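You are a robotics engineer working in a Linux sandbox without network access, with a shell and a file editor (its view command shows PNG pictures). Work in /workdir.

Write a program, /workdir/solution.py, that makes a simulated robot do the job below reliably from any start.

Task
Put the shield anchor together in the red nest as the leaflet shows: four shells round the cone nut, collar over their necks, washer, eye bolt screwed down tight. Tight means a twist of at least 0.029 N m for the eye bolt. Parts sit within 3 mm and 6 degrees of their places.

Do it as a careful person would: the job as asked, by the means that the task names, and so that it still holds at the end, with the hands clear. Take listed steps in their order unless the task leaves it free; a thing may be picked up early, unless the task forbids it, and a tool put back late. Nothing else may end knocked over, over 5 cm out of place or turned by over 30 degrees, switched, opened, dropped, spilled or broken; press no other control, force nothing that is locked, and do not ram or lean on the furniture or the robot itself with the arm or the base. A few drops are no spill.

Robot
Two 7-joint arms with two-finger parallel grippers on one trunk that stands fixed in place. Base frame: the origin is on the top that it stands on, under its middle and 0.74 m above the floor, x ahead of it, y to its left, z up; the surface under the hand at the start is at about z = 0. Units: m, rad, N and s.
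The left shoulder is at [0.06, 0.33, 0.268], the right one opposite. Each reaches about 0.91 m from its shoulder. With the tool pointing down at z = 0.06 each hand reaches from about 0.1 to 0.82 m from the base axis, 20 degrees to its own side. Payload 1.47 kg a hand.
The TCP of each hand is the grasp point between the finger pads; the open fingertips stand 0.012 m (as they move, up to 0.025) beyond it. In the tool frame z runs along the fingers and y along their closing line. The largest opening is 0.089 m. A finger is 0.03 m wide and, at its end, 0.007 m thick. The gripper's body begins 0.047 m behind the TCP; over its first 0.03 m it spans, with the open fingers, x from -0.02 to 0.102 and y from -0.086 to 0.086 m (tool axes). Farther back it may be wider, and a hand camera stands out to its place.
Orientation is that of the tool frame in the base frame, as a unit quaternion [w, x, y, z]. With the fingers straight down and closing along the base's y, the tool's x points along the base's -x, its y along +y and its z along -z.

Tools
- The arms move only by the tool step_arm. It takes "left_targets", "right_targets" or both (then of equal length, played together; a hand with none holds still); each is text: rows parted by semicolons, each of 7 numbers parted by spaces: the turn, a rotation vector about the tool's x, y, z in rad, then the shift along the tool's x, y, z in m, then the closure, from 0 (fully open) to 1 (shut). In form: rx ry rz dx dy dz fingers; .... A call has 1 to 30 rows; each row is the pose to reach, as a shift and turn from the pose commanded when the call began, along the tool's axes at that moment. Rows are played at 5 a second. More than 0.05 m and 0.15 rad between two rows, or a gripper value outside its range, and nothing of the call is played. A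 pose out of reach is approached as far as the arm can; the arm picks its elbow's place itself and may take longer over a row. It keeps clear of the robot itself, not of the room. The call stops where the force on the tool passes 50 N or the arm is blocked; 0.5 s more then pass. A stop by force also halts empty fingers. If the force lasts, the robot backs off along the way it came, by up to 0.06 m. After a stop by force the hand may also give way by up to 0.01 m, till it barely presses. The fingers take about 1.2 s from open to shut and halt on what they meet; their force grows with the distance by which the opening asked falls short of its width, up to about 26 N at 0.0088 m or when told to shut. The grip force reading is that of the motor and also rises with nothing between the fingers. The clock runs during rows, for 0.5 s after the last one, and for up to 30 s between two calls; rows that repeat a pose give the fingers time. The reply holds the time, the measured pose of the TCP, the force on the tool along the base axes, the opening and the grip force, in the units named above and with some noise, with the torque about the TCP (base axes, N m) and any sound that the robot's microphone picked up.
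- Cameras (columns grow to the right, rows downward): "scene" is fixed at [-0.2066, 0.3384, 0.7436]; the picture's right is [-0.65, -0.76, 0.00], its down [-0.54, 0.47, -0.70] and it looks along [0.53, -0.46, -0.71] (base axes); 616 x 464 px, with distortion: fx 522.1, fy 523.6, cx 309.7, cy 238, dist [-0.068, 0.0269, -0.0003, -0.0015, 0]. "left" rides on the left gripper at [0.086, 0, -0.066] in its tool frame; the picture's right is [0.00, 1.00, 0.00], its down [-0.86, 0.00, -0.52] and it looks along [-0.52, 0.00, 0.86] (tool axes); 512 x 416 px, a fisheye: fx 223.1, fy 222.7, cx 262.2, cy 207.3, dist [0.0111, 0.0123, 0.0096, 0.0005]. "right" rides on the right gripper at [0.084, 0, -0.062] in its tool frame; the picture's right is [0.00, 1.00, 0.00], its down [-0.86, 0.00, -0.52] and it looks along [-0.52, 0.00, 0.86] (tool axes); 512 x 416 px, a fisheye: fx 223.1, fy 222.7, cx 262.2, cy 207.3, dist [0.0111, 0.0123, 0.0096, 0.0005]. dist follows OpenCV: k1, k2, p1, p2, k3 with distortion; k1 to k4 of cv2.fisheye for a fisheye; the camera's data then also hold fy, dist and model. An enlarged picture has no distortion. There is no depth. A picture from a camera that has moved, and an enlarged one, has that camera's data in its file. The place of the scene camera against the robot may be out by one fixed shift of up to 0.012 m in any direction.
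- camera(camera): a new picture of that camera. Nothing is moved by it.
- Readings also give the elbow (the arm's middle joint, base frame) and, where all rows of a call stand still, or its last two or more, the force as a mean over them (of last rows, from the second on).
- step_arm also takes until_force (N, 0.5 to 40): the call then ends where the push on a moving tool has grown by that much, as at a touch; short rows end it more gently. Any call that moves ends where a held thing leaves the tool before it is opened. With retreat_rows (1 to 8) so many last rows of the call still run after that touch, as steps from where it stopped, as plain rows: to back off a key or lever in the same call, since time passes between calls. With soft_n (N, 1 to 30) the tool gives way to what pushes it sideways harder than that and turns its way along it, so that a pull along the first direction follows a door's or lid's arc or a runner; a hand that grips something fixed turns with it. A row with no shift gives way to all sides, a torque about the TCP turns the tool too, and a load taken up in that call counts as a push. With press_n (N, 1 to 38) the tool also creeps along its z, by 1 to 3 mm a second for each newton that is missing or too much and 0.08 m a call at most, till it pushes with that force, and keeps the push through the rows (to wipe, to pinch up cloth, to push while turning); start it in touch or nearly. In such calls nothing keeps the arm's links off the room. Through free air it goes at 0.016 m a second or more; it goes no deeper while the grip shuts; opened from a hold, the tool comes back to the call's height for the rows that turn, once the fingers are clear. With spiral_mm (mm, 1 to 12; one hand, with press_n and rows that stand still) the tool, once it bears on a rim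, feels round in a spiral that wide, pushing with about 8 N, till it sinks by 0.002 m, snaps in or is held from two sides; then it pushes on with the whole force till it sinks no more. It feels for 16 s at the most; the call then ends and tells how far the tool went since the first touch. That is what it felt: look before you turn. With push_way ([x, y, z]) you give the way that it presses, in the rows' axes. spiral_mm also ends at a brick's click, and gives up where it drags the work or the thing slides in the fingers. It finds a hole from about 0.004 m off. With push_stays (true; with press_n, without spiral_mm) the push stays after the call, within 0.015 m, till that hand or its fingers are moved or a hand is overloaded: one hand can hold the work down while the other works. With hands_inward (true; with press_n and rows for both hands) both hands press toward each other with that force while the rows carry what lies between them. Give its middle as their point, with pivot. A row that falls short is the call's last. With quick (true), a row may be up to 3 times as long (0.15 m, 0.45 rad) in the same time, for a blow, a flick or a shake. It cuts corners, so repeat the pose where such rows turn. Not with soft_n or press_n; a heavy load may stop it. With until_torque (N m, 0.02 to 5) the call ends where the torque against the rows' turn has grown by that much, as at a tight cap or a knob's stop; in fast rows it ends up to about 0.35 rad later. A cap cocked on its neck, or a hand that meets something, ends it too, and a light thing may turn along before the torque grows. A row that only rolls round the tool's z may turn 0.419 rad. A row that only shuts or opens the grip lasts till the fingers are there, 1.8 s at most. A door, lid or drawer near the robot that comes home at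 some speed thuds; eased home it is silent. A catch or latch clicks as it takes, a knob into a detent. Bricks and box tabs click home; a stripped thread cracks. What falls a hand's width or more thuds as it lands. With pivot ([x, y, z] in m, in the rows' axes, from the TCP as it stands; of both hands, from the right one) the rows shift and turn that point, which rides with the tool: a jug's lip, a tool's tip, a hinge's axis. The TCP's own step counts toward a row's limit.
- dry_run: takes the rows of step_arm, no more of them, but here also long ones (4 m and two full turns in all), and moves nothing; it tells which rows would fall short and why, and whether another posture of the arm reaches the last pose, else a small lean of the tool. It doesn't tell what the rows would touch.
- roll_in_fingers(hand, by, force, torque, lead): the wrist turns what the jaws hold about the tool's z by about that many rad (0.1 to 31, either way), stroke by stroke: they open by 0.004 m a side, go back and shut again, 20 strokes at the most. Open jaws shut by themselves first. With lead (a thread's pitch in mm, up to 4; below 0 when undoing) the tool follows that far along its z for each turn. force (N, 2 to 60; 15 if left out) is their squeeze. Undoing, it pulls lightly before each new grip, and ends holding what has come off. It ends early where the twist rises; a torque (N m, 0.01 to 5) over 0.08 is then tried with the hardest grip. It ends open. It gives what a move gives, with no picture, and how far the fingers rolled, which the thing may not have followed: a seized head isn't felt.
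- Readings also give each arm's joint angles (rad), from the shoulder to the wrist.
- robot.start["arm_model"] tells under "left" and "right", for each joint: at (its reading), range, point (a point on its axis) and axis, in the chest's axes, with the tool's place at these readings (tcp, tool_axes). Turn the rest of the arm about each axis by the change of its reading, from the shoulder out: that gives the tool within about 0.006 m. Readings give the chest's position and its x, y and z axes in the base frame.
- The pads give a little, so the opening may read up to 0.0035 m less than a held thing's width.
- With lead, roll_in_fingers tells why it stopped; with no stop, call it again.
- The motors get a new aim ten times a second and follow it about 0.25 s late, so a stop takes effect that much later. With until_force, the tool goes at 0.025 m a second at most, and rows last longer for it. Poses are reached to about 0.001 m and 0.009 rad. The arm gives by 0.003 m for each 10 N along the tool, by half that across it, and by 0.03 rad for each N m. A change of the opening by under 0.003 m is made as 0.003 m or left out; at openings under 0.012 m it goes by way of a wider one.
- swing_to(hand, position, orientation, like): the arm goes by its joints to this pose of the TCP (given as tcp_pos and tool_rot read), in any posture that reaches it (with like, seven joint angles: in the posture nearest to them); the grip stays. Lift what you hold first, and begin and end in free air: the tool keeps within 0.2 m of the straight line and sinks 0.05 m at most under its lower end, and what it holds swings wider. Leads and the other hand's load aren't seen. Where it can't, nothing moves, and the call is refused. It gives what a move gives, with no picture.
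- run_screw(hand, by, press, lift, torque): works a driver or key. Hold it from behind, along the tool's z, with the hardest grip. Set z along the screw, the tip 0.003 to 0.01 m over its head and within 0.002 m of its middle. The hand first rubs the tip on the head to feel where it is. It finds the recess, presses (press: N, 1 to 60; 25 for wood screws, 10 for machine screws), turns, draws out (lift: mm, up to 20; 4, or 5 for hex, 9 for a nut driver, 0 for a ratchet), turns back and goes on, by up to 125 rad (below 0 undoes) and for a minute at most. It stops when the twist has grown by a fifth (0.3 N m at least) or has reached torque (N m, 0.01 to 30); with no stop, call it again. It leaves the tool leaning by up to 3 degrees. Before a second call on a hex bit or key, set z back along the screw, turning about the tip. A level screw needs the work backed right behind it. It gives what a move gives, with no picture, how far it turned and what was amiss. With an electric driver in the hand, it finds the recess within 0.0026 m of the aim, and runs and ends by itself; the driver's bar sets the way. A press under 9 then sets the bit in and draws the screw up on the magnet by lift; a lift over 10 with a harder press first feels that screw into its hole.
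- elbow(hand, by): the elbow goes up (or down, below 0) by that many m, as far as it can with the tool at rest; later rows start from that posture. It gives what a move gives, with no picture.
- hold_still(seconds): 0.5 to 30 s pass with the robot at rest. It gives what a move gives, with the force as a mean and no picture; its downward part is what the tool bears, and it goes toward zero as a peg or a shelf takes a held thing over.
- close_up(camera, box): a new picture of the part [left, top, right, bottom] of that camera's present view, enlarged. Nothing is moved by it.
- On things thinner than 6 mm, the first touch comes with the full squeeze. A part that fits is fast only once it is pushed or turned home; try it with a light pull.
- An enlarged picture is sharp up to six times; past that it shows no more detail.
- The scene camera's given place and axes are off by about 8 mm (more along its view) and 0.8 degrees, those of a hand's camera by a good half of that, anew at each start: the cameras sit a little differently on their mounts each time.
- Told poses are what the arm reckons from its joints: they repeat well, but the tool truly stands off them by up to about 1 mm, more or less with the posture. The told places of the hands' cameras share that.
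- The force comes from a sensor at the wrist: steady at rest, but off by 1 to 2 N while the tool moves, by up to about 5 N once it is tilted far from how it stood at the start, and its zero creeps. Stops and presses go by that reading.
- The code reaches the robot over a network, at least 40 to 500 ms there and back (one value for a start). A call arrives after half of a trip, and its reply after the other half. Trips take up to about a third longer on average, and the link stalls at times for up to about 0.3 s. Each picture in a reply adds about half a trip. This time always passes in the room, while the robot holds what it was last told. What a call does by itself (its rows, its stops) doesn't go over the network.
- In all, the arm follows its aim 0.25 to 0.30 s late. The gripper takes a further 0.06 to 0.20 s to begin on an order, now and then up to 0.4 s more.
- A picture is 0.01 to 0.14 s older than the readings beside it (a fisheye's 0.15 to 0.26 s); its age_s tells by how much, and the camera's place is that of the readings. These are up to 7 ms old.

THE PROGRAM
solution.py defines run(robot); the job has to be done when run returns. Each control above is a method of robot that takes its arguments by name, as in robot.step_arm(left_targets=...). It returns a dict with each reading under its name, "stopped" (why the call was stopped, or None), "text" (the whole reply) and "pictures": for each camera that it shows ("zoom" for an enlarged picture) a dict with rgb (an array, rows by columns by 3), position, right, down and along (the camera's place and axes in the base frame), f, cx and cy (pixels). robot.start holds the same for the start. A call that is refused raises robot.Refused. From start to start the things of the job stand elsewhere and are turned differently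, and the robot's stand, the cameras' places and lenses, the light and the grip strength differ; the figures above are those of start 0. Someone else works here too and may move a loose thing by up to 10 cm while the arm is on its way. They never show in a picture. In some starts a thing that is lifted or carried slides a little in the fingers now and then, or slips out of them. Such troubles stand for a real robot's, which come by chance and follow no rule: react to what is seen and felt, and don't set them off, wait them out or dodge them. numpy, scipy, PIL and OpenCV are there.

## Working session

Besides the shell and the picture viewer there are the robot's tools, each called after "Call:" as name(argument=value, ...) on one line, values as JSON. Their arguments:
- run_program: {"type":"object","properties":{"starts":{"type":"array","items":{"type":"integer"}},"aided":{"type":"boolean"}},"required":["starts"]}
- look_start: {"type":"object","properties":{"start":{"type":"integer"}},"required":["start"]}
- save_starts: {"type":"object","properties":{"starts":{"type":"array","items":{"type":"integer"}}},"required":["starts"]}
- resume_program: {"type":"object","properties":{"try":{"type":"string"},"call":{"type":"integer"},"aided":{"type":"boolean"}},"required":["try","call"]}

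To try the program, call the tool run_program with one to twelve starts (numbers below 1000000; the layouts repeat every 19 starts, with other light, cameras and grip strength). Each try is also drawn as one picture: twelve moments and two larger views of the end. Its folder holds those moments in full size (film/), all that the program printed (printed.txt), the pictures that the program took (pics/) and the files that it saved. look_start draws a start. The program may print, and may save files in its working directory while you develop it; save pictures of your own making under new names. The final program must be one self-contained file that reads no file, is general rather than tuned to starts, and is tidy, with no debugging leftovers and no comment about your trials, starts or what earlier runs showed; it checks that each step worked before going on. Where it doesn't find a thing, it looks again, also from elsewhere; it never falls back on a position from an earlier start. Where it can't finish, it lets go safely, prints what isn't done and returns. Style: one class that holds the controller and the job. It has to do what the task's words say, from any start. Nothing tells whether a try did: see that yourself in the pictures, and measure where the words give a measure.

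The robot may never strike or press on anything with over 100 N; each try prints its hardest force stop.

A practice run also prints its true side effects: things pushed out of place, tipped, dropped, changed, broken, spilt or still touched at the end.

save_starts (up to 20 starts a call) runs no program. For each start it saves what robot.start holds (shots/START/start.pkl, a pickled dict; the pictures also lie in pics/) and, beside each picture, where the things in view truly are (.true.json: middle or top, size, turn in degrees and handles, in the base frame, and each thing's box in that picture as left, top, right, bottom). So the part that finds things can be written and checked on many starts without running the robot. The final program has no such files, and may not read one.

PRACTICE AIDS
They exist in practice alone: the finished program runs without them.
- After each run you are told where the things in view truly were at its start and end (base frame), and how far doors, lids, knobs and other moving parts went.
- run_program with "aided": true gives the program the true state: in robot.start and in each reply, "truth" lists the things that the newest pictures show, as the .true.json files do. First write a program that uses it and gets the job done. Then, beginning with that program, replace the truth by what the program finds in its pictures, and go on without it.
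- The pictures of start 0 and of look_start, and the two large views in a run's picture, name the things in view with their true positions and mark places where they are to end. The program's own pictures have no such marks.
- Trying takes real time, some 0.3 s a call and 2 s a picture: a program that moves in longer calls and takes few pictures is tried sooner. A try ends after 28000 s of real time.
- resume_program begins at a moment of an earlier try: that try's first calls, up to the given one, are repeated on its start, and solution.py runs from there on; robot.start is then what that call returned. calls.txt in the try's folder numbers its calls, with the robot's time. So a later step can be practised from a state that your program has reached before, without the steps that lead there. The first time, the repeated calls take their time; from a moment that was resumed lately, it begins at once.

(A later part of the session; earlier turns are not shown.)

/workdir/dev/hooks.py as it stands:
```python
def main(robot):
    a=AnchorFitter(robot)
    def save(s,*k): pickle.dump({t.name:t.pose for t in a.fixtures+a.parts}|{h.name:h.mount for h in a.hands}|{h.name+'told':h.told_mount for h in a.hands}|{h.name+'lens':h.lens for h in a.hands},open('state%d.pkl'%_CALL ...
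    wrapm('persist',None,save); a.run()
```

```bash
cd /workdir && cat src/p5_job.py
```

```text
# ----------------------------------------------------------------------------- the job

class AnchorFitter:
    """Drives the hands, keeps track of the things and puts the anchor together.

    A step that does not come out as it should raises RuntimeError, and the job goes on
    from whatever the hands then hold and the cameras see.
    """

    def __init__(self, robot):
        self.robot = robot
        self.hands = [Record(name=name, side=side, foot=np.array([60.0, 330 * side, 0]), opening=OPEN,
                             load=None, held_width=0, calibrated=False) for name, side in (('left', 1), ('right', -1))]
        self.hands[0].other, self.hands[1].other = self.hands[::-1]
        self.read(robot.start)
        for hand in self.hands:
            hand.arm = arm_of(robot.start['arm_model'][hand.name], robot.start['chest position'])
            hand.lens = robot.start['pictures'][hand.name]
            hand.mount = hand.told_mount = inverse(hand.pose) @ camera_pose(hand.lens)
        self.trunk = [thing('mast', MAST, frame()), thing('foot of the mast', MAST_FOOT, frame()),
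                      *[thing('foot of an arm', ARM_FOOT, frame(hand.foot)) for hand in self.hands]]
        self.leaflet, self.nest = thing('leaflet', LEAFLET), thing('nest', NEST)
        self.bolt_holder, self.shell_holder = thing('bolt holder', BOLT_HOLDER), thing('shell holder', SHELL_HOLDER)
        self.fixtures = [self.leaflet, self.nest, self.bolt_holder, self.shell_holder]
        self.shells = [thing(f'shell {number}', SHELL) for number in (1, 2, 3, 4)]
        self.nut, self.collar = thing('cone nut', NUT), thing('collar', COLLAR)
        self.washer, self.bolt = thing('washer', WASHER), thing('eye bolt', BOLT)
        self.parts = [self.nut, *self.shells, self.collar, self.washer, self.bolt]
        for part in self.parts:
            part.seated, part.spin = False, 0
        self.chosen, self.failed = [], []

    def known(self, *without):
        """The things whose places are known."""
        return [item for item in self.trunk + self.fixtures + self.parts
                if item.pose is not None and not any(item is other for other in without)]

    def stack(self):
        return [part for part in self.parts if part.seated]

    def next_part(self):
        return next((part for part in self.parts if not part.seated), None)

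    def holder(self, part):
        return next((hand for hand in self.hands if hand.load is part), None)

    # ---- moving

    def read(self, reply):
        for hand in self.hands:
            place, turn, width, hand.joints, hand.torque = (
                np.array(reply[f'{hand.name}_{reading}'])
                for reading in ('tcp_pos', 'tool_rot', 'gripper_width', 'joint angles', 'ft_torque'))
            hand.pose = frame(1000 * place, Rotation.from_quat(np.roll(turn, -1)).as_rotvec())
            hand.width = 1000 * float(width)
            hand.shape = hand_shape(round(hand.width))
            if hand.load:
                hand.load.pose = hand.pose @ hand.hold

    @staticmethod
    def rows(hand, poses):
        moves = inverse(hand.pose) @ np.array(poses)
        turns = turn_of(moves)
        for before, turn in zip(turns, turns[1:]):
            if norm(turn - before) > PI:                          # past half a turn: keep counting up
                turn -= 2 * PI * unit(turn)
        table = np.c_[turns, moves[:, :3, 3] / 1000, np.full(len(moves), 1 - hand.opening / OPEN)]
        return {f'{hand.name}_targets': ';'.join(' '.join(f'{value:.5f}' for value in row) for row in table)}

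    def play(self, hand, poses, **options):
        """Moves the hand through the poses, and tells whether a limit in the options ended that early."""
        for first in range(0, len(poses), 20):
            reply = self.robot.step_arm(**self.rows(hand, poses[first:first + 20]), **options)
            self.read(reply)
            for each in self.hands:
                self.check_load(each)
            if reply['stopped'] and not options:
                raise RuntimeError(f'the {hand.name} arm was stopped: {reply["stopped"]}')
            if reply['stopped']:
                return True
        return False

    @staticmethod
    def check_load(hand):
        """If the fingers have closed further, the load is gone, or is a shell that has rolled up on its edge."""
        part = hand.load
        if part and hand.width < hand.held_width - PAD_GIVE:
            if part.kind is not SHELL or hand.width < 3:
                hand.load = None
                raise RuntimeError(f'the {part.name} slipped out of the {hand.name} hand')
            hand.held_width, hand.hold = hand.width, turned(hand.hold, SHELL, (0, 0, PI / 2))
            part.pose = hand.pose @ hand.hold

    def set_fingers(self, hand, opening):
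        if abs(hand.opening - opening) > 1:
            hand.opening = opening
            self.play(hand, [hand.pose] * 2)

    def settle(self, hand, goal, point=(0, 0, 24)):
        """Goes straight to the goal, and makes up for what this point of the tool falls short by."""
        for _ in range(3):
            if norm(carry(goal, point) - carry(hand.pose, point)) < 0.25 and apart(goal, hand.pose) < 1.5:
                break
            self.play(hand, straight(hand.pose, goal, 15) + [goal])

    def feel(self, hand, goal, step, force=4):
        """Goes straight towards the goal, and tells whether it touched something on the way."""
        return self.play(hand, straight(hand.pose, goal, step), until_force=force)

    def bodies(self, hand, opening):
        """The hand and its load, in the tool frame."""
        if hand.load:
            return [Record(shape=hand.shape, pose=frame()), Record(shape=hand.load.shape, pose=hand.hold)]
        return [Record(shape=hand_shape(round(opening)), pose=frame())]

    def route(self, hand, goal, opening):
        """The clearest way to the goal: up, across and down."""
        bodies, obstacles = self.bodies(hand, opening), [*self.known(hand.load), hand.other]
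        points, ways = surface(bodies), []
        if apart(hand.pose, goal) < 25:
            return straight(hand.pose, goal)
        for height in (125, 170, 225, 280):
            start, end = (raised(pose, max(0, height - carry(pose, points)[:, 2].min())) for pose in (hand.pose, goal))
            across = sweep(hand, start, end)
            gap = clearance(bodies, across, obstacles)
            ways.append((min(gap, 22) - height / 100, straight(hand.pose, start) + across + straight(end, goal, 30)))
            if gap >= 22:
                break
        merit, way = max(ways, key=lambda way: way[0])
        return way if merit > 2 else None

    def head_for(self, hand, goal, opening):
        """Takes the clearest way to the goal, and tells whether the hand got there."""
        way = self.route(hand, goal, opening)
        if way is None:
            raise RuntimeError(f'there is no clear way for the {hand.name} hand')
        if apart(hand.pose, goal) > 3:
            hand.opening = hand.opening if hand.load else opening
            self.play(hand, way + [goal])
        if not hand.load:
            self.set_fingers(hand, opening)
        return apart(hand.pose, goal) < 15

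    def travel(self, hand, goal, opening=OPEN):
        if not self.head_for(hand, goal, opening):
            raise RuntimeError(f'the {hand.name} hand fell short of its goal')

    def park(self, *hands):
        for hand in hands:
            self.tuck_in(hand, sweep(hand, hand.pose, parked(hand)))
            if not self.head_for(hand, parked(hand), OPEN) or norm(hand.joints - HOME) > 0.3:
                self.swing(hand, HOME)

    def swing(self, hand, posture):
        """Parks a hand that is in free air by its joints, so that the arm ends in this posture."""
        goal = parked(hand)
        turn = np.roll(Rotation.from_matrix(goal[:3, :3]).as_quat(), 1)
        self.change_posture(hand, self.robot.swing_to,
                            position=list(goal[:3, 3] / 1000), orientation=list(turn), like=list(posture))

    def tuck_in(self, hand, way=()):
        """Lifts an elbow that is far out to its side, or would get there on this way."""
        if forecast(hand, [hand.pose, *way])[0] > ELBOW_ROOM + 35:
            self.change_posture(hand, self.robot.elbow, by=0.1)

    def change_posture(self, hand, control, **arguments):
        try:
            self.read(control(hand=hand.name, **arguments))
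        except self.robot.Refused as refusal:
            print(f'The {hand.name} arm keeps its posture: {refusal}')

    def come_out(self, hand):
        """Brings a hand that is close by the other arm's foot into the open, while that arm holds its elbow away."""
        if norm(hand.pose[:2, 3] - hand.other.foot[:2]) < 270:
            self.park(hand.other)
            self.swing(hand.other, ELBOW_OUT)
            self.travel(hand, frame((250, 0, 250) - hand.pose[:3, 3]) @ hand.pose)
            self.swing(hand.other, HOME)

    def best(self, plans, obstacles, moving=0.2):
        """The cheapest plan whose poses are clear of the obstacles and within the arm's reach, if there is one."""
        for plan in plans:
            plan.doubts = self.doubts(plan, obstacles)
            plan.cost += moving * min(1, apart(plan.hand.pose, plan.poses[0]) / 40)
            plan.cost += sum(0.5 * max(0, 1 - apart(tried.poses[-1], plan.poses[-1]) / 60)
                             for tried in self.failed if tried.hand is plan.hand)
        refusals = 0
        while plans and refusals < 10:
            plan = min(plans, key=lambda plan: plan.cost)
            if plan.cost > 12:
                break
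            doubt = next(plan.doubts, None)
            if doubt is None:
                self.chosen.append(plan)
                return plan
            plan.cost += doubt
            if doubt == np.inf:
                refusals += 1
                for other in plans:
                    if other.hand is plan.hand:
                        other.cost += 1 / max(apart(other.poses[-1], plan.poses[-1]) / 20, 0.01) ** 2
        return None

    def choose(self, plans, obstacles):
        plan = self.best(plans, obstacles)
        if plan is None:
            raise RuntimeError('no hand has a clear way there')
        return plan

    def doubts(self, plan, obstacles):
        """The further costs of a plan, one by one, so that the slow checks are spent on good plans only."""
        hand = plan.hand
        gap = clearance(self.bodies(hand, plan.opening), plan.poses, obstacles)
        yield 5 / max(gap + 0.3, 0.01) - 0.15
        elbow, fold, wrist = forecast(hand, sweep(hand, hand.pose, plan.poses[0]) + plan.poses)
        excess = (elbow - ELBOW_ROOM) / 13, (fold - 3) / 0.1, (0.5 - wrist) / 0.2
        yield np.sum(np.clip(excess, 0, (3, 2, 2)) ** 2)
        if getattr(plan, 'end', None) == 'side' and not passable(plan.part, plan.grip, plan.width):
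            plan.end = 'any'
            yield 2.5
        yield self.rehearse(plan)

    def rehearse(self, plan):
        """What speaks against the plan after a dry run: only while it leaves a tight spot may the arm fall short."""
        way = self.route(plan.hand, plan.poses[0], plan.opening)
        if way is None:
            return np.inf
        way = way[:-1][::len(way) // 14 + 1] + [plan.poses[0], plan.poses[-1]]
        text = self.robot.dry_run(**self.rows(plan.hand, way))['text']
        short = re.search(r'fall short: row ([\d, ]+)', text)
        rows = [int(row) for row in short[1].split(',')] if short else [0]
        if 'meet the other arm' in text or rows[-1] > min(len(rows), len(way) // 2 - 1):
            return np.inf
        return 0.2 * rows[-1]

    # ---- looking

    def look(self, hand, centre=None, radius=None, drift=0.01):
        """A list of one view from the hand's camera: all it sees, or the part round a centre if that shows."""
        if centre is None:
            picture = self.robot.camera(camera=hand.name)['pictures'][hand.name]
        else:
            camera, size = hand.pose @ hand.mount, np.array(hand.lens['rgb'].shape[1::-1])
            pixel = project(hand.lens, camera, centre)
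            if norm(pixel - size / 2) > 235 or not 10 < pixel[1] < 0.8 * size[1]:
                return []
            half = hand.lens['f'] * radius / norm(centre - camera[:3, 3])
            box = np.clip(np.round([*(pixel - half), *(pixel + half)]), 0, [*size, *size])
            picture = self.robot.close_up(camera=hand.name, box=[int(side) for side in box])['pictures']['zoom']
        return [Record(image=features(picture['rgb']), lens=picture, drift=drift, fields={}, blind=False,
                       camera=camera_pose(picture) @ inverse(hand.told_mount) @ hand.mount,
                       hands=[Record(shape=each.shape, pose=each.pose) for each in self.hands])]

    def calibrate(self, hand):
        """Finds how the camera truly sits on the hand, from where it shows the open fingers."""
        wide = self.look(hand)
        close = [view for y in (-46, 46) for view in self.look(hand, carry(hand.pose, (0, y, -5)), 30)]
        for view in wide + close:
            view.camera, view.hands = hand.told_mount, []
        fingers = Record(shape=finger_outline(), kind=Record(size=60), pose=frame(),
                         axes=frame((0, 0, -10), turn_of(hand.told_mount)),
                         slack=np.array([3.5, 3.5, 7, 0.008, 0.008, 0.008]))
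        align(fingers, wide)
        fit([fingers], wide, (2, 1.5, 1))
        fit([fingers], close, (1.5, 1, 0.6, 0.4, 0.3))
        if fingers.match > 0.75:
            hand.mount, hand.calibrated = inverse(fingers.pose) @ hand.told_mount, True

    def survey(self, wanted):
        """Finds afresh all that is loose, and looks again from elsewhere while a part is missing."""
        self.park(*self.hands)
        loose = self.fixtures + [part for part in self.parts if not part.seated]
        for shift, height in ((0, 310), (-60, 270), (30, 340)):
            wide, near = [], [[], [], []]
            for x, y, heading in ((300, 170, -2.5), (280, 410, PI / 2), (290, 170, 0)):
                for hand in self.hands:
                    self.travel(hand, downward((x + shift, y * hand.side, height), heading * hand.side))
                    if not hand.calibrated:
                        self.calibrate(hand)
                wide += [view for hand in self.hands if hand.calibrated for view in self.look(hand, drift=0.7)]
                for fixture, views in zip(self.fixtures[1:], near):
                    if fixture.pose is not None:
                        views += self.close_ups(middle(fixture), fixture.kind.size + 35)
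            while loose:
                item = loose.pop()
                item.pose = item.pose if item is self.nest else None
            if all(hand.calibrated for hand in self.hands) and self.find_fixtures(wide):
                self.find_in_holders()
                self.find_on_table(wide)
< truncated lines 290-570 >
....8, 0.6), 0.5)):
            before = self.nest.pose
            views = fit([loosened(self.nest, slackness, 0.001, 0.01, 0.1)], views, reaches, self.known(self.nest))
            for item in below:
                item.pose = self.nest.pose @ inverse(before) @ item.pose
        if hand.load is part:
            part.axes, part.slack = hand.pose @ frame((0, 0, 15)), np.array([2, 0.4, 2.5, 0.01, 0.06, 0.03])
        else:
            loosened(part, 1, 0.015, 0.045, 3, frame(part.pose[:3, 3]))
        beside = [loosened(item, 0.5, 0.015, 0.03, 0.3, frame(item.pose[:3, 3])) for item in below]
        track(part, [loosened(self.nest, 0.3, 0.001, 0.003), *beside], views, others)

    def put_in(self, part):
        hand, sort = self.holder(part), part.kind
        aside = frame((14 * (sort is SHELL), 0, 0))
        plans = []
        for spin in self.spins(part):
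            poses = [raised(self.entry(part, spin) @ aside, 18), raised(self.seat(part, spin), sort.release)]
            poses = [pose @ inverse(hand.hold) for pose in poses]
            plans.append(Record(hand=hand, opening=0, poses=poses, spin=spin,
                                cost=strain(hand, poses[1]) - 0.25 * hand.side * poses[1][1, 0]))
        self.park(hand.other)
        plan = self.choose(plans, self.known(part, self.nest, *self.stack()))
        part.spin = plan.spin
        self.travel(hand, plan.poses[0])
        self.watch_seat(hand.other, part)
        for _ in range(3):
            self.sight(hand, part)
            if part.match < 0.4:
                raise RuntimeError(f'the {part.name} is not to be seen in the fingers')
            if part is self.bolt and self.washer.match < 0.45:
                self.washer.seated = False
                raise RuntimeError('the washer is no longer in its place')
            hand.hold = inverse(hand.pose) @ part.pose
            tool = inverse(hand.hold)
            entry, foot = self.entry(part, plan.spin), carry(hand.hold, (0, 0, sort.shape.low[2]))
            self.settle(hand, entry @ aside @ tool, foot)
            if sort is SHELL:
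                self.feel(hand, entry @ tool, 1.5, 3)
                self.settle(hand, entry @ tool, foot)
            home = raised(self.seat(part, plan.spin), sort.release - 2 * (sort is not SHELL))
            if part is self.washer:
                home[:2, 3] = entry[:2, 3]
            self.feel(hand, home @ tool, 2, 8)
            if part.pose[2, 3] - self.seat(part, 0)[2, 3] < sort.release + 2:
                break
            way_back = straight(entry @ tool, raised(entry @ aside, 18) @ tool, 8)
            self.play(hand, straight(hand.pose, entry @ tool, 8) + way_back)
        else:
            raise RuntimeError(f'the {part.name} does not go in')
        self.release(hand, 45)
        self.check_seated(hand, part, 0.4)
        if not part.seated:
            raise RuntimeError(f'the {part.name} does not sit right')

    def check_seated(self, hand, part, least_match):
        part.pose = raised(self.seat(part, part.spin), part.kind.release * (part is self.bolt))
        expected = carry(inverse(self.nest.pose), middle(part))
        self.sight(hand, part)
        offset = norm(middle(part) - carry(self.nest.pose, expected))
        leeway = 5 if part is self.washer else 2.5
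        part.seated = part.match > least_match and offset < leeway and part.pose[2, 2] > np.cos(0.08)

    def gather(self, part):
        """Shuts a free hand loosely round the topmost part from two sides: that centres a washer, and
        brings in shells that lean out."""
        width, plans = 2 * part.shape.edges[:, 0].max() + 1.4, []
        opening = width + 20

        def round_it(spin):
            entry = self.entry(part, spin)
            return downward((*entry[:2, 3], 92 + fingertip(width)), heading_of(entry[:, 0]))

        for hand in self.hands:
            for spin in () if hand.load else SPINS[::6]:
                poses = [backed(round_it(spin), 55), round_it(spin), *helix(round_it(spin), PI / 2, 0, 0.3)]
                plans.append(Record(hand=hand, opening=opening, poses=poses, spin=spin,
                                    cost=strain(hand, poses[1]) + strain(hand, poses[-1])))
        self.park(*self.hands)
        plan = self.choose(plans, self.known(*self.stack()))
        hand = plan.hand
        self.travel(hand, plan.poses[0], opening)
        self.sight(hand, part)
        self.settle(hand, backed(round_it(plan.spin), 40))
        if self.feel(hand, round_it(plan.spin), 5):
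            raise RuntimeError(f'the fingers met something on the way down round the {part.name}')
        for spin in (plan.spin, plan.spin - PI / 2):
            self.settle(hand, round_it(spin))
            self.set_fingers(hand, width)
            self.set_fingers(hand, opening)
        self.release(hand, 55)
        for shell in self.shells:
            shell.pose = self.seat(shell, shell.spin)
        self.sight(hand, part)

    def install(self, part):
        if part is self.next_part():
            for hand in self.hands:
                if hand.load and hand.load is not part:
                    self.put_down(hand)
            if not self.holder(part):
                self.pick_up(part)
            elif part is self.collar:
                self.gather(self.shells[-1])
            if self.holder(part).end != 'top':
                self.hand_over(part)
            self.put_in(part)
        if part is self.shells[-1] or part is self.washer:
            self.gather(part)

    # ---- screwing

    def eye_grip(self, hand):
        """The upright grip on the eye that leaves the wrist most room to turn it clockwise."""
        centre = self.bolt.pose[:3, 3] + (0, 0, 35 + fingertip(BOLT.grips[0].width))
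        azimuth = heading_of(centre - hand.foot)
        twist = STROKE[0] - (STROKE[0] + azimuth - heading_of(self.bolt.pose[:, 0])) % PI
        return downward(centre, azimuth + twist)

    def reach_eye(self):
        """Brings the better placed hand down round the eye, open wide enough to roll past it."""
        plans = []
        self.park(*self.hands)
        for hand in self.hands:
            grip = self.eye_grip(hand)
            first = grip @ frame(turn=(0, 0, polar(hand, grip)[3] - STROKE[0]))
            poses = [backed(grip, 55), *helix(first, STROKE[0] - STROKE[1], 0, 0.3), grip]
            plans.append(Record(hand=hand, opening=WIDE, poses=poses, cost=stretch(hand, grip)))
        plan = self.choose(plans, self.known(*self.stack()))
        self.travel(plan.hand, plan.poses[0], WIDE)
        self.bolt_gap(plan.hand)
        if self.feel(plan.hand, plan.poses[-1], 5):
            raise RuntimeError('the fingers met something on the way to the eye')
        return plan.hand

    def bolt_gap(self, hand):
        """Measures how far the bolt still stands over its seat."""
        self.sight(hand, self.bolt)
        if self.bolt.match < 0.4:
            raise RuntimeError('the eye bolt is not to be seen in the nest')
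        return self.bolt.pose[2, 3] - self.seat(self.bolt, 0)[2, 3]

    @staticmethod
    def roll_to(hand, twist):
        return helix(hand.pose, polar(hand, hand.pose)[3] - twist, 0, 0.4)

    def turn_eye(self, hand, angle, pitch=0, press=0):
        """Turns the eye clockwise, stroke by stroke, and tells the twist felt at the end of the last."""
        while angle > 0:
            grip = self.eye_grip(hand)
            start = polar(hand, grip)[3]
            stroke = min(angle, start - STROKE[1])
            angle -= stroke
            self.play(hand, self.roll_to(hand, start) + [grip])
            self.set_fingers(hand, 0)
            if abs(hand.width - BOLT.grips[0].width) > 2.5:
                raise RuntimeError('the fingers did not shut on the eye')
            if press:
                self.play(hand, [hand.pose] * 5 + helix(hand.pose, stroke, pitch, 0.15), press_n=press)
            else:
                self.play(hand, helix(hand.pose, stroke, pitch, 0.25))
            torque = hand.torque[2]
            self.set_fingers(hand, WIDE)
            height = max(self.bolt.pose[2, 3] - pitch * stroke / (2 * PI), self.seat(self.bolt, 0)[2, 3])
            self.bolt.pose = frame((*self.bolt.pose[:2, 3], height), (0, 0, heading_of(grip[:, 0]) - stroke))
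        return torque - hand.torque[2]

    def run_in(self, hand):
        gap = self.bolt_gap(hand)
        while gap > 0.7:
            self.turn_eye(hand, 2 * PI * min(gap + 0.5, 6.5) / PITCH, PITCH)
            gap, before = self.bolt_gap(hand), gap
            if gap > before - 0.3:
                break
        if gap > PITCH:
            raise RuntimeError('the eye bolt does not go down as it is turned')

    def tighten(self, hand):
        """The anchor turns freely in the nest, so the hand presses it down to turn against its friction."""
        twists = []
        for press in (12, 12, 12, 12, 15, 15, 18, 18):
            twists.append(self.turn_eye(hand, 0.45, press=press))
            if len(twists) >= 3 and np.median(twists[-3:]) > 2 * TIGHT:
                return
        raise RuntimeError('the eye bolt does not come tight')

    def seam_turn(self, hand):
        """Rolls the camera round the anchor, and tells how far anticlockwise of the nest's corners the seams are."""
        seams, corner = [], heading_of(self.nest.pose[:, 0]) + PI / 4
        twists = wrap(corner - polar(hand, hand.pose)[1] - PI / 4, PI / 2) + np.array([-3, -1, 1, 3]) * PI / 4
        for twist in np.clip(twists, -2.5, 2.5):
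            self.play(hand, self.roll_to(hand, twist))
            sleeve = loosened(thing('sleeve', SLEEVE, frame(self.nest.pose[:3, 3])), 2, 0.01, 0.001, 0.1)
            views = fit([sleeve], self.look(hand, middle(sleeve), 40), (2.5, 1.5, 0.8), [self.nest, self.bolt])
            seams += [seam_direction(sleeve, view) for view in views]
        clearest = sum(seam * abs(seam) ** 7 for seam in seams)
        if abs(clearest) < 0.2:
            raise RuntimeError('the seams between the shells are not to be seen')
        return wrap(np.angle(clearest) / 4 - corner, PI / 2)

    def square(self, hand):
        """Turns the tight anchor on until its seams and its eye stand as the leaflet shows them."""
        for tolerance in (0.03, 0.03, 0.04, 0.05, 0.06):
            turn = self.seam_turn(hand)
            eye = heading_of(self.bolt.pose[:, 0]) - heading_of(self.nest.pose[:, 1])
            if abs(wrap(eye - turn, PI)) > 1:
                turn += PI / 2
            if abs(turn) < tolerance:
                return
            self.turn_eye(hand, turn % PI - 0.01)
        raise RuntimeError('the anchor does not come square to the nest')

    def screw_down(self, bolt):
        hand = self.reach_eye()
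        self.run_in(hand)
        self.tighten(hand)
        self.square(hand)
        if abs(self.bolt_gap(hand)) > PITCH:
            raise RuntimeError(f'the {bolt.name} does not sit on the washer')
        self.release(hand, 60)

    # ---- the whole job

    def put_down(self, hand):
        """Sets the hand's load down on a free spot of the table, as low as it will go."""
        plans, points = [], surface(self.bodies(hand, 0))
        for x, y, twist, lean in grid(np.arange(150, 451, 50), np.arange(-300, 301, 50), (-PI / 2, PI / 2), LEANS):
            pose = downward((x, y, 0), heading_of((x, y) - hand.foot[:2]) + twist) @ frame(turn=(0, lean, 0))
            pose = raised(pose, -carry(pose, points)[:, 2].min())
            height = carry(pose @ hand.hold, hand.load.kind.middle)[2]
            plans.append(Record(hand=hand, opening=0, poses=[raised(pose, 130), raised(pose, 60), pose],
                                cost=strain(hand, pose) + height / 12 + np.hypot(x - 320, y) / 400))
        self.park(hand.other)
        part, plan = hand.load, self.choose(plans, self.known(hand.load))
        self.travel(hand, plan.poses[0])
        self.feel(hand, raised(plan.poses[-1], -3), 4, 6)
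        self.release(hand, 60)
        part.pose = None

    def draw_back(self):
        """Takes empty hands away from whatever they were at."""
        for hand in self.hands:
            self.tuck_in(hand)
            if not hand.load and hand.opening < OPEN:
                self.release(hand, np.clip(260 - hand.pose[2, 3], 60, 110))

    def recover(self, part, start_afresh):
        """Clears the hands after a trouble, and forgets where the part is unless it is held or shows in the nest."""
        self.draw_back()
        if self.holder(part):
            self.come_out(self.holder(part))
            if start_afresh:
                self.put_down(self.holder(part))
        elif not part.seated and part.pose is not None:
            last_seen, part.pose = part.pose, None
            if norm(last_seen[:2, 3] - self.nest.pose[:2, 3]) < 35:
                self.park(*self.hands)
                for hand in self.hands:
                    self.watch_seat(hand, part)
                self.check_seated(self.hands[0], part, 0.6)
                if part.match <= 0.6:
                    part.pose = None

    def persist(self, step, part):
        self.failed = []
        for attempt in range(11):
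            self.chosen = []
            try:
                if attempt:
                    self.recover(part, attempt % 3 == 0)
                return step(part)
            except (RuntimeError, self.robot.Refused) as trouble:
                print(f'Trying again, since {trouble}.')
                self.failed += self.chosen
        raise RuntimeError(f'the {part.name} gives trouble again and again')

    def clear_hands(self):
        self.draw_back()
        for hand in self.hands:
            if hand.load:
                self.put_down(hand)
        self.park(*self.hands)

    def assemble(self):
        """Puts the parts in one after the other, and goes back to one that has come off again."""
        for part in 3 * self.parts:
            if part is self.next_part():
                self.persist(self.install, part)
        if self.next_part():
            raise RuntimeError(f'the {self.next_part().name} does not stay in its place')
        self.persist(self.screw_down, self.bolt)

    def run(self):
        try:
            for hand in self.hands:
                self.play(hand, straight(hand.pose, raised(hand.pose, max(0, 320 - hand.pose[2, 3]))))
            for hand in self.hands:
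                self.swing(hand, HOME)
            self.assemble()
            print('The shield anchor is together and its eye bolt is tight.')
        except (RuntimeError, self.robot.Refused) as trouble:
            steps = [f'put in the {part.name}' for part in self.parts if not part.seated]
            print(f'Stopped, since {trouble}. Not done:', ', '.join([*steps, 'screw the eye bolt down tight']))
        try:
            self.clear_hands()
        except (RuntimeError, self.robot.Refused) as trouble:
            print(f'The hands are not clear, since {trouble}.')


def run(robot):
    AnchorFitter(robot).run()
```

```bash
cd /workdir && cp dev/hooks_plain.py dev/hooks.py && ./build.sh dev && python dev/lint.py solution.py | tail -20 && sed -n 285,575p src/p5_job.py
```

```text
1917 solution.py
unused local r lambda
unused local s lambda
unused local s lambda
unused local s lambda
unused local h lambda
unused local s lambda
unused local h lambda
unused local s lambda
unused local s lambda
unused local p lambda
unused local s lambda
unused local s lambda
unused local s lambda
unused local r lambda
unused local s lambda
unused local h lambda
undefined main run
unused globals {'_TRUTH', 'run'}
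unused methods {'run', '__init__'}
long lines 14 max 290
                item = loose.pop()
                item.pose = item.pose if item is self.nest else None
            if all(hand.calibrated for hand in self.hands) and self.find_fixtures(wide):
                self.find_in_holders()
                self.find_on_table(wide)
                self.find_aloft(near)
                if all(part.pose is not None for part in self.parts):
                    break
        if wanted.pose is None:
            raise RuntimeError(f'the {wanted.name} is not to be seen')

    def close_ups(self, centre, radius):
        return [view for hand in self.hands for view in self.look(hand, centre, radius, 1.5)]

    def find_fixtures(self, wide):
        for item in self.fixtures:
            if item.pose is None:
                near, step = 280 if item is self.leaflet else 50, item.kind.step
                cells = grid(np.arange(near, 620, step), np.arange(-420, 460, step))
                found = search(item.kind, cells, wide, wide, self.known())
                item.pose = found.pose if found.match > 0.42 else None
            if item is self.nest and item.pose is not None:
                refine(item, self.close_ups(middle(item), 70), self.known(item))
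        return self.leaflet.pose is not None and self.nest.pose is not None

    def missing(self, sort):
        return next((part for part in self.parts if part.kind is sort and part.pose is None), None)

    def find_in_holders(self):
        for holder, sort, slots in ((self.shell_holder, SHELL, SHELL_SLOTS), (self.bolt_holder, WASHER, [WASHER_PEG])):
            if holder.pose is None or not self.missing(sort):
                continue
            views = self.close_ups(middle(holder) + (0, 0, 25), 100)
            fit([loosened(holder, 2, 0.002, 0.03, 0.2)], views, (3, 2, 1.5), self.known(holder))
            for pose in sorted(holder.pose @ slots, key=lambda pose: min(polar(hand, pose)[0] for hand in self.hands)):
                upright, askew = (loosened(thing('', sort, pose), 0.8, 0.012, 0.06, 0.05) for _ in range(2))
                prove(upright, views, (2.5, 1.5, 1), self.known())
                if upright.match <= 0.5:
                    track(askew, [], views, self.known())
                if self.missing(sort) and (upright.match > 0.5 or askew.match > 0.65):
                    adopt(self.missing(sort), upright if upright.match > 0.5 else askew)

    def find_on_table(self, wide):
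        """Tries each missing part on each patch of brass, and believes the best fits first."""
        fits, taken = [], set()
        for cells, height in brass_patches(wide, self.known()):
            views = self.close_ups(np.r_[cells.mean(0), height / 2], max(norm(np.ptp(cells, axis=0)), height) / 2 + 15)
            for sort in filter(self.missing, (BOLT, SHELL, NUT, WASHER, COLLAR) if views else ()):
                item = search(sort, cells, wide, views, self.known())
                if item.match > 0.42:
                    item.cells = set(map(tuple, cells[distance_to([item], np.insert(cells, 2, 10, 1), 20) < 15]))
                    item.merit += 0.5 * len(item.cells) / len(cells)
                    fits.append(item)
        for item in sorted(fits, key=lambda item: -item.merit):
            if item.merit > 1.4 and self.missing(item.kind) and len(item.cells & taken) < len(item.cells) / 2:
                adopt(self.missing(item.kind), item)
                taken |= item.cells

    def find_aloft(self, near):
        """Looks on and against the fixtures for parts that are missing, or lie at one and match badly."""
        for part in self.parts:
            if not part.seated and (part.pose is None or part.match < 0.7):
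                for fixture, views in zip(self.fixtures[1:], near):
                    if fixture.pose is None or len(views) < 2:
                        continue
                    if part.pose is None or distance_to([fixture], surface([part]), 10).min() < 10:
                        found = search_aloft(part.kind, fixture, views, self.known(part))
                        least = 0.53 if part.pose is None else part.match + 0.05
                        if found.match > least and has_room(found, self.known(part)):
                            adopt(part, found)

    def watch(self, hand, focus, headings, distances):
        """Puts the hand where its camera has the focus in view from the side."""
        plans = []
        for heading, distance in grid(hand.side * np.radians(headings), distances):
            pose = downward(focus + distance * np.array([np.cos(heading), np.sin(heading), 0.75]), heading)
            plans.append(Record(hand=hand, opening=OPEN, poses=[pose], cost=strain(hand, pose) + distance / 200))
        self.travel(hand, self.choose(plans, [*self.known(), hand.other]).poses[0])

    def views_of(self, hand, part):
        """Close views of the part from this hand, and from the one that holds it."""
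        giver = self.holder(part)
        views = self.look(hand, middle(part), part.kind.size + 12)
        if part.kind is SHELL or giver:
            views += self.look(hand, top(part), 30)
        if giver:
            views += self.look(giver, middle(part), part.kind.size + 12, 2)
        return [brass_only(view) if giver and part.kind is SHELL else view for view in views]

    def locate(self, hand, part, slack, twins=()):
        """Measures the part, and what lies right beside it, as this hand sees them."""
        giver, views = self.holder(part), self.views_of(hand, part)
        beside = [loosened(item, 1.5, 0.002, 0.02, 0.3) for item in self.fixtures[1:]
                  if item.pose is not None and distance_to([item], surface([part]), 20).min() < 20]
        tilt, lift = (slack / 50, slack) if giver else (slack / 150, 0.05)
        found = loosened(Record(**vars(part)), slack, tilt, slack / 60, lift)
        track(found, beside, views, self.known(part, *beside))
        try_twins(found, twins, views, self.known(part))
        self.believe(part, found, 0.48)

    def inspect_shell(self, giver):
        """Has the other hand look from the side at how a shell lies in the fingers."""
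        self.watch(giver.other, middle(giver.load), (150, 165, 180, 195), (80, 110))
        self.believe(giver.load, search_in_hand(giver, self.views_of(giver.other, giver.load)), 0.55)

    def believe(self, part, found, least_match):
        if found.match < least_match:
            raise RuntimeError(f'the {part.name} is not where it was')
        part.pose, giver = found.pose, self.holder(part)
        if giver:
            giver.hold = inverse(giver.pose) @ part.pose

    # ---- taking hold

    def grip_plans(self, part, hands):
        """Ways to take the part: from above if it lies somewhere, by its top if a hand holds it."""
        plans, held, obstacles = [], self.holder(part), self.known(part)
        for hold in part.kind.grips[:1 if held else None]:
            for pose, end, doubt in grip_poses(part, hold):
                goal = part.pose @ pose if held else plumbed(part.pose @ pose, hold.width)
                if goal[2, 2] > -0.72 and not held:
                    continue
                short = shortfall(goal, hold, obstacles)
                if hold.bite - short < 1.5:
                    continue
                goal = backed(goal, short)
                hover = backed(goal, max(45, (145 - goal[2, 3]) / max(-goal[2, 2], 0.8)))
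                poses = [hover, *straight(hover, backed(goal, 2), 16)]
                for hand in hands:
                    cost = strain(hand, goal) + doubt + 3 / (hold.bite - short) - 3 / hold.bite
                    if part.kind is SHELL and end == 'top':
                        cost += min(strain(hand, self.seat(part, spin) @ pose) for spin in self.spins(part))
                    plans += [Record(hand=hand, part=part, end=end, grip=backed(pose, short), shallow=short > 0,
                                     width=hold.width, opening=max(12.5, hold.width + spare), poses=poses,
                                     cost=cost + extra) for spare, extra in ((15, 0), (8, 0.6))]
        return plans

    def approach(self, part, hands):
        """Brings a hand over the part and looks at it from there, until the best grip stays the same."""
        giver, plan = self.holder(part), None
        twins = part.kind.twins if part.kind is not SHELL or abs(part.pose[2, 2]) < 0.7 else ()
        slack = 1.5 if giver and part.kind is SHELL else 3
        for _ in range(4):
            earlier, obstacles = plan, self.known(part) + [giver] * bool(giver)
            plan = self.best(self.grip_plans(part, hands), obstacles, 1 if earlier else 0.2)
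            if plan is None or earlier and earlier.hand is plan.hand and apart(plan.hand.pose, plan.poses[0]) < 25:
                break
            if not giver:
                self.park(plan.hand.other)
            self.travel(plan.hand, plan.poses[0], plan.opening)
            self.locate(plan.hand, part, slack, () if earlier else twins)
        return plan

    def take(self, plan):
        """Shuts the hand on the part, and lifts it or has the other hand let go."""
        hand, part, giver = plan.hand, plan.part, self.holder(plan.part)
        self.set_fingers(hand, plan.opening)
        self.settle(hand, plan.poses[0])
        if self.feel(hand, backed(plan.poses[-1], 10), 5) or self.feel(hand, plan.poses[-1], 2.5):
            raise RuntimeError(f'the fingers met something on the way to the {part.name}')
        self.locate(hand, part, 1.5)
        tip = (0, 0, fingertip(plan.width))
        goal = frame(carry(part.pose @ plan.grip, tip) - carry(plan.poses[-1], tip)) @ plan.poses[-1]
        self.settle(hand, backed(goal, 2))
        if self.feel(hand, backed(goal, -2 * plan.shallow), 1):
            self.settle(hand, backed(hand.pose, 0.2 + abs(fingertip(plan.width) - fingertip(plan.opening))))
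        self.set_fingers(hand, 0)
        if not (3 if part.kind is SHELL else plan.width - PAD_GIVE) < hand.width < plan.width + 2.5:
            self.set_fingers(hand, plan.opening)
            raise RuntimeError(f'the fingers did not shut on the {part.name}')
        if giver:
            self.release(giver, 110)
        hand.load, hand.end, hand.held_width, hand.hold = part, plan.end, plan.width, inverse(plan.grip)
        part.seated = False
        if not giver:
            if self.feel(hand, backed(hand.pose, 35), 5, 15):
                hand.load = None
                raise RuntimeError(f'the {part.name} is caught on something')
            self.play(hand, straight(hand.pose, plan.poses[0], 25))
            self.tuck_in(hand)

    def release(self, hand, retreat):
        hand.load = None
        if not hand.opening:
            self.set_fingers(hand, max(12.5, hand.width + 8, hand.held_width + 8))
        clear = backed(hand.pose, 12)
        self.play(hand, straight(hand.pose, clear, 6) + straight(clear, backed(hand.pose, retreat), 25))

    def drag_out(self, part):
        """Sets the shut fingertips on a part that no grip can get at, and draws it towards the open."""
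        plans, obstacles, spot = [], self.known(part), middle(part) + (0, 0, 3)
        for way in SPINS[::2]:
            shifts = frame(np.outer((0, 10, 25, 40), (np.cos(way), np.sin(way), 0)))
            gaps = distance_to(obstacles, carry(shifts, surface([part]) + (0, 0, 1)), 25).min(1)
            for heading, tilt in grid(SPINS[::2], (-0.3, 0, 0.3)) if gaps.min() > gaps[0] - 1 else ():
                pose = backed(downward(spot, heading) @ frame(turn=(tilt, 0, 0)), fingertip(0))
                poses = [backed(pose, 120), backed(pose, 50), *shifts @ pose]
                cost = tilt ** 2 + (25 - gaps[1:].mean()) / 5
                plans += [Record(hand=hand, opening=0, poses=poses, shift=shifts[-1], cost=cost + strain(hand, pose))
                          for hand in self.hands]
        self.park(*self.hands)
        plan = self.choose(plans, obstacles)
        self.travel(plan.hand, plan.poses[0])
        self.locate(plan.hand, part, 3)
        hand, touch = plan.hand, frame(middle(part) - spot) @ plan.poses[2]
        self.set_fingers(hand, 0)
        self.settle(hand, backed(touch, 50))
        if self.feel(hand, backed(touch, 20), 5) or self.feel(hand, backed(touch, -2), 2):
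            self.play(hand, [hand.pose] * 3 + straight(hand.pose, plan.shift @ hand.pose, 3), press_n=5)
        self.play(hand, straight(hand.pose, backed(hand.pose, 100), 20))

    def pick_up(self, part):
        """Takes the part; if only an awkward grip or none can be had, gets it into the open first."""
        for _ in range(4):
            if part.pose is None:
                self.survey(part)
            self.park(*self.hands)
            plan = self.approach(part, self.hands)
            if plan is None:
                self.drag_out(part)
                part.pose = None
            else:
                self.take(plan)
                if plan.end != 'any':
                    return
                self.put_down(plan.hand)
        raise RuntimeError(f'the {part.name} gives no good grip')

    def hand_over(self, part):
        """One hand holds the part out level across the table, and the other takes it by the top."""
        giver, plans, tops = self.holder(part), [], top_grips(part)
        level = frame(turn=(0, -PI / 2, 0)) @ downward((0, 0, 0), PI * (giver.hold[0, 2] < -0.5))
        self.park(giver.other)
        for x, y, z, heading in grid((270, 320, 370), (-50, 10, 70, 130), (200, 250, 300), (1.45, 1.7, 1.95)):
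            spot = np.array([x, y * giver.side, z])
            pose = frame(spot, (0, 0, -giver.side * heading)) @ level
            taking = min(stretch(giver.other, pose @ giver.hold @ each) for each in tops)
            over_nest = max(0, 1 - norm(spot[:2] - self.nest.pose[:2, 3]) / 100)
            plans.append(Record(hand=giver, opening=0, poses=[pose, backed(pose, 110)],
                                cost=3 * stretch(giver, pose) + taking + over_nest + z / 300))
        self.travel(giver, self.choose(plans, self.known(part)).poses[0])
        if part.kind is SHELL:
            self.inspect_shell(giver)
        plan = self.approach(part, [giver.other])
        if plan is None:
            raise RuntimeError(f'the {giver.other.name} hand cannot get at the top of the {part.name}')
        self.take(plan)
        self.park(giver)

    # ---- putting in

    def seat(self, part, spin):
        """The pose in which the part belongs in the nest, turned by the spin."""
        return frame(self.nest.pose[:3, 3] + (0, 0, part.kind.seat), (0, 0, heading_of(self.nest.pose[:, 0]) + spin))

    def spins(self, part):
        """The turns with which the part may go in."""
        if part.kind is SHELL:
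            taken = [shell.spin for shell in self.shells if shell.seated]
            return [spin for spin in SPINS[::6] if spin not in taken]
        return SPINS[::6] + WIND_UP if part is self.bolt else SPINS

    def entry(self, part, spin):
        """The pose from which the part goes down: centred on whatever it has to go over or into."""
        pose = raised(self.seat(part, spin), part.kind.entry)
        for upper, under in ((self.collar, self.shells), (self.washer, [self.collar]), (self.bolt, [self.washer])):
            if part is upper:
                pose[:2, 3] = np.mean([top(item)[:2] for item in under], 0)
        return pose

    def watch_seat(self, hand, part):
        focus = np.r_[self.nest.pose[:2, 3], 60 if part is self.nut else 110]
        self.watch(hand, focus, (60, 75, 90, 105, 120), (215, 260))

    def sight(self, hand, part):
        """Measures the part together with the nest and what is in it, from both hands."""
        spots = [(np.r_[self.nest.pose[:2, 3], 35], 50)]
        if part.kind is not NUT:
            spots.append((np.r_[self.nest.pose[:2, 3], 125], 38))
        if part is self.bolt:
            spots.append((top(part) - (0, 0, 45), 55))
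        views = [view for centre, radius in spots for view in self.look(hand, centre, radius)]
        views += self.look(hand.other, (spots[0][0] + top(part)) / 2, norm(top(part) - spots[0][0]) / 2 + 45, 1.5)
        below = [item for item in self.stack() if item is not part]
        others = self.known(part, self.nest, *below)
        for reaches, slackness in (((3, 2, 1.2), 1.5), ((1.2, 0.8, 0.6), 0.5)):
            before = self.nest.pose
            views = fit([loosened(self.nest, slackness, 0.001, 0.01, 0.1)], views, reaches, self.known(self.nest))
            for item in below:
                item.pose = self.nest.pose @ inverse(before) @ item.pose
        if hand.load is part:
```

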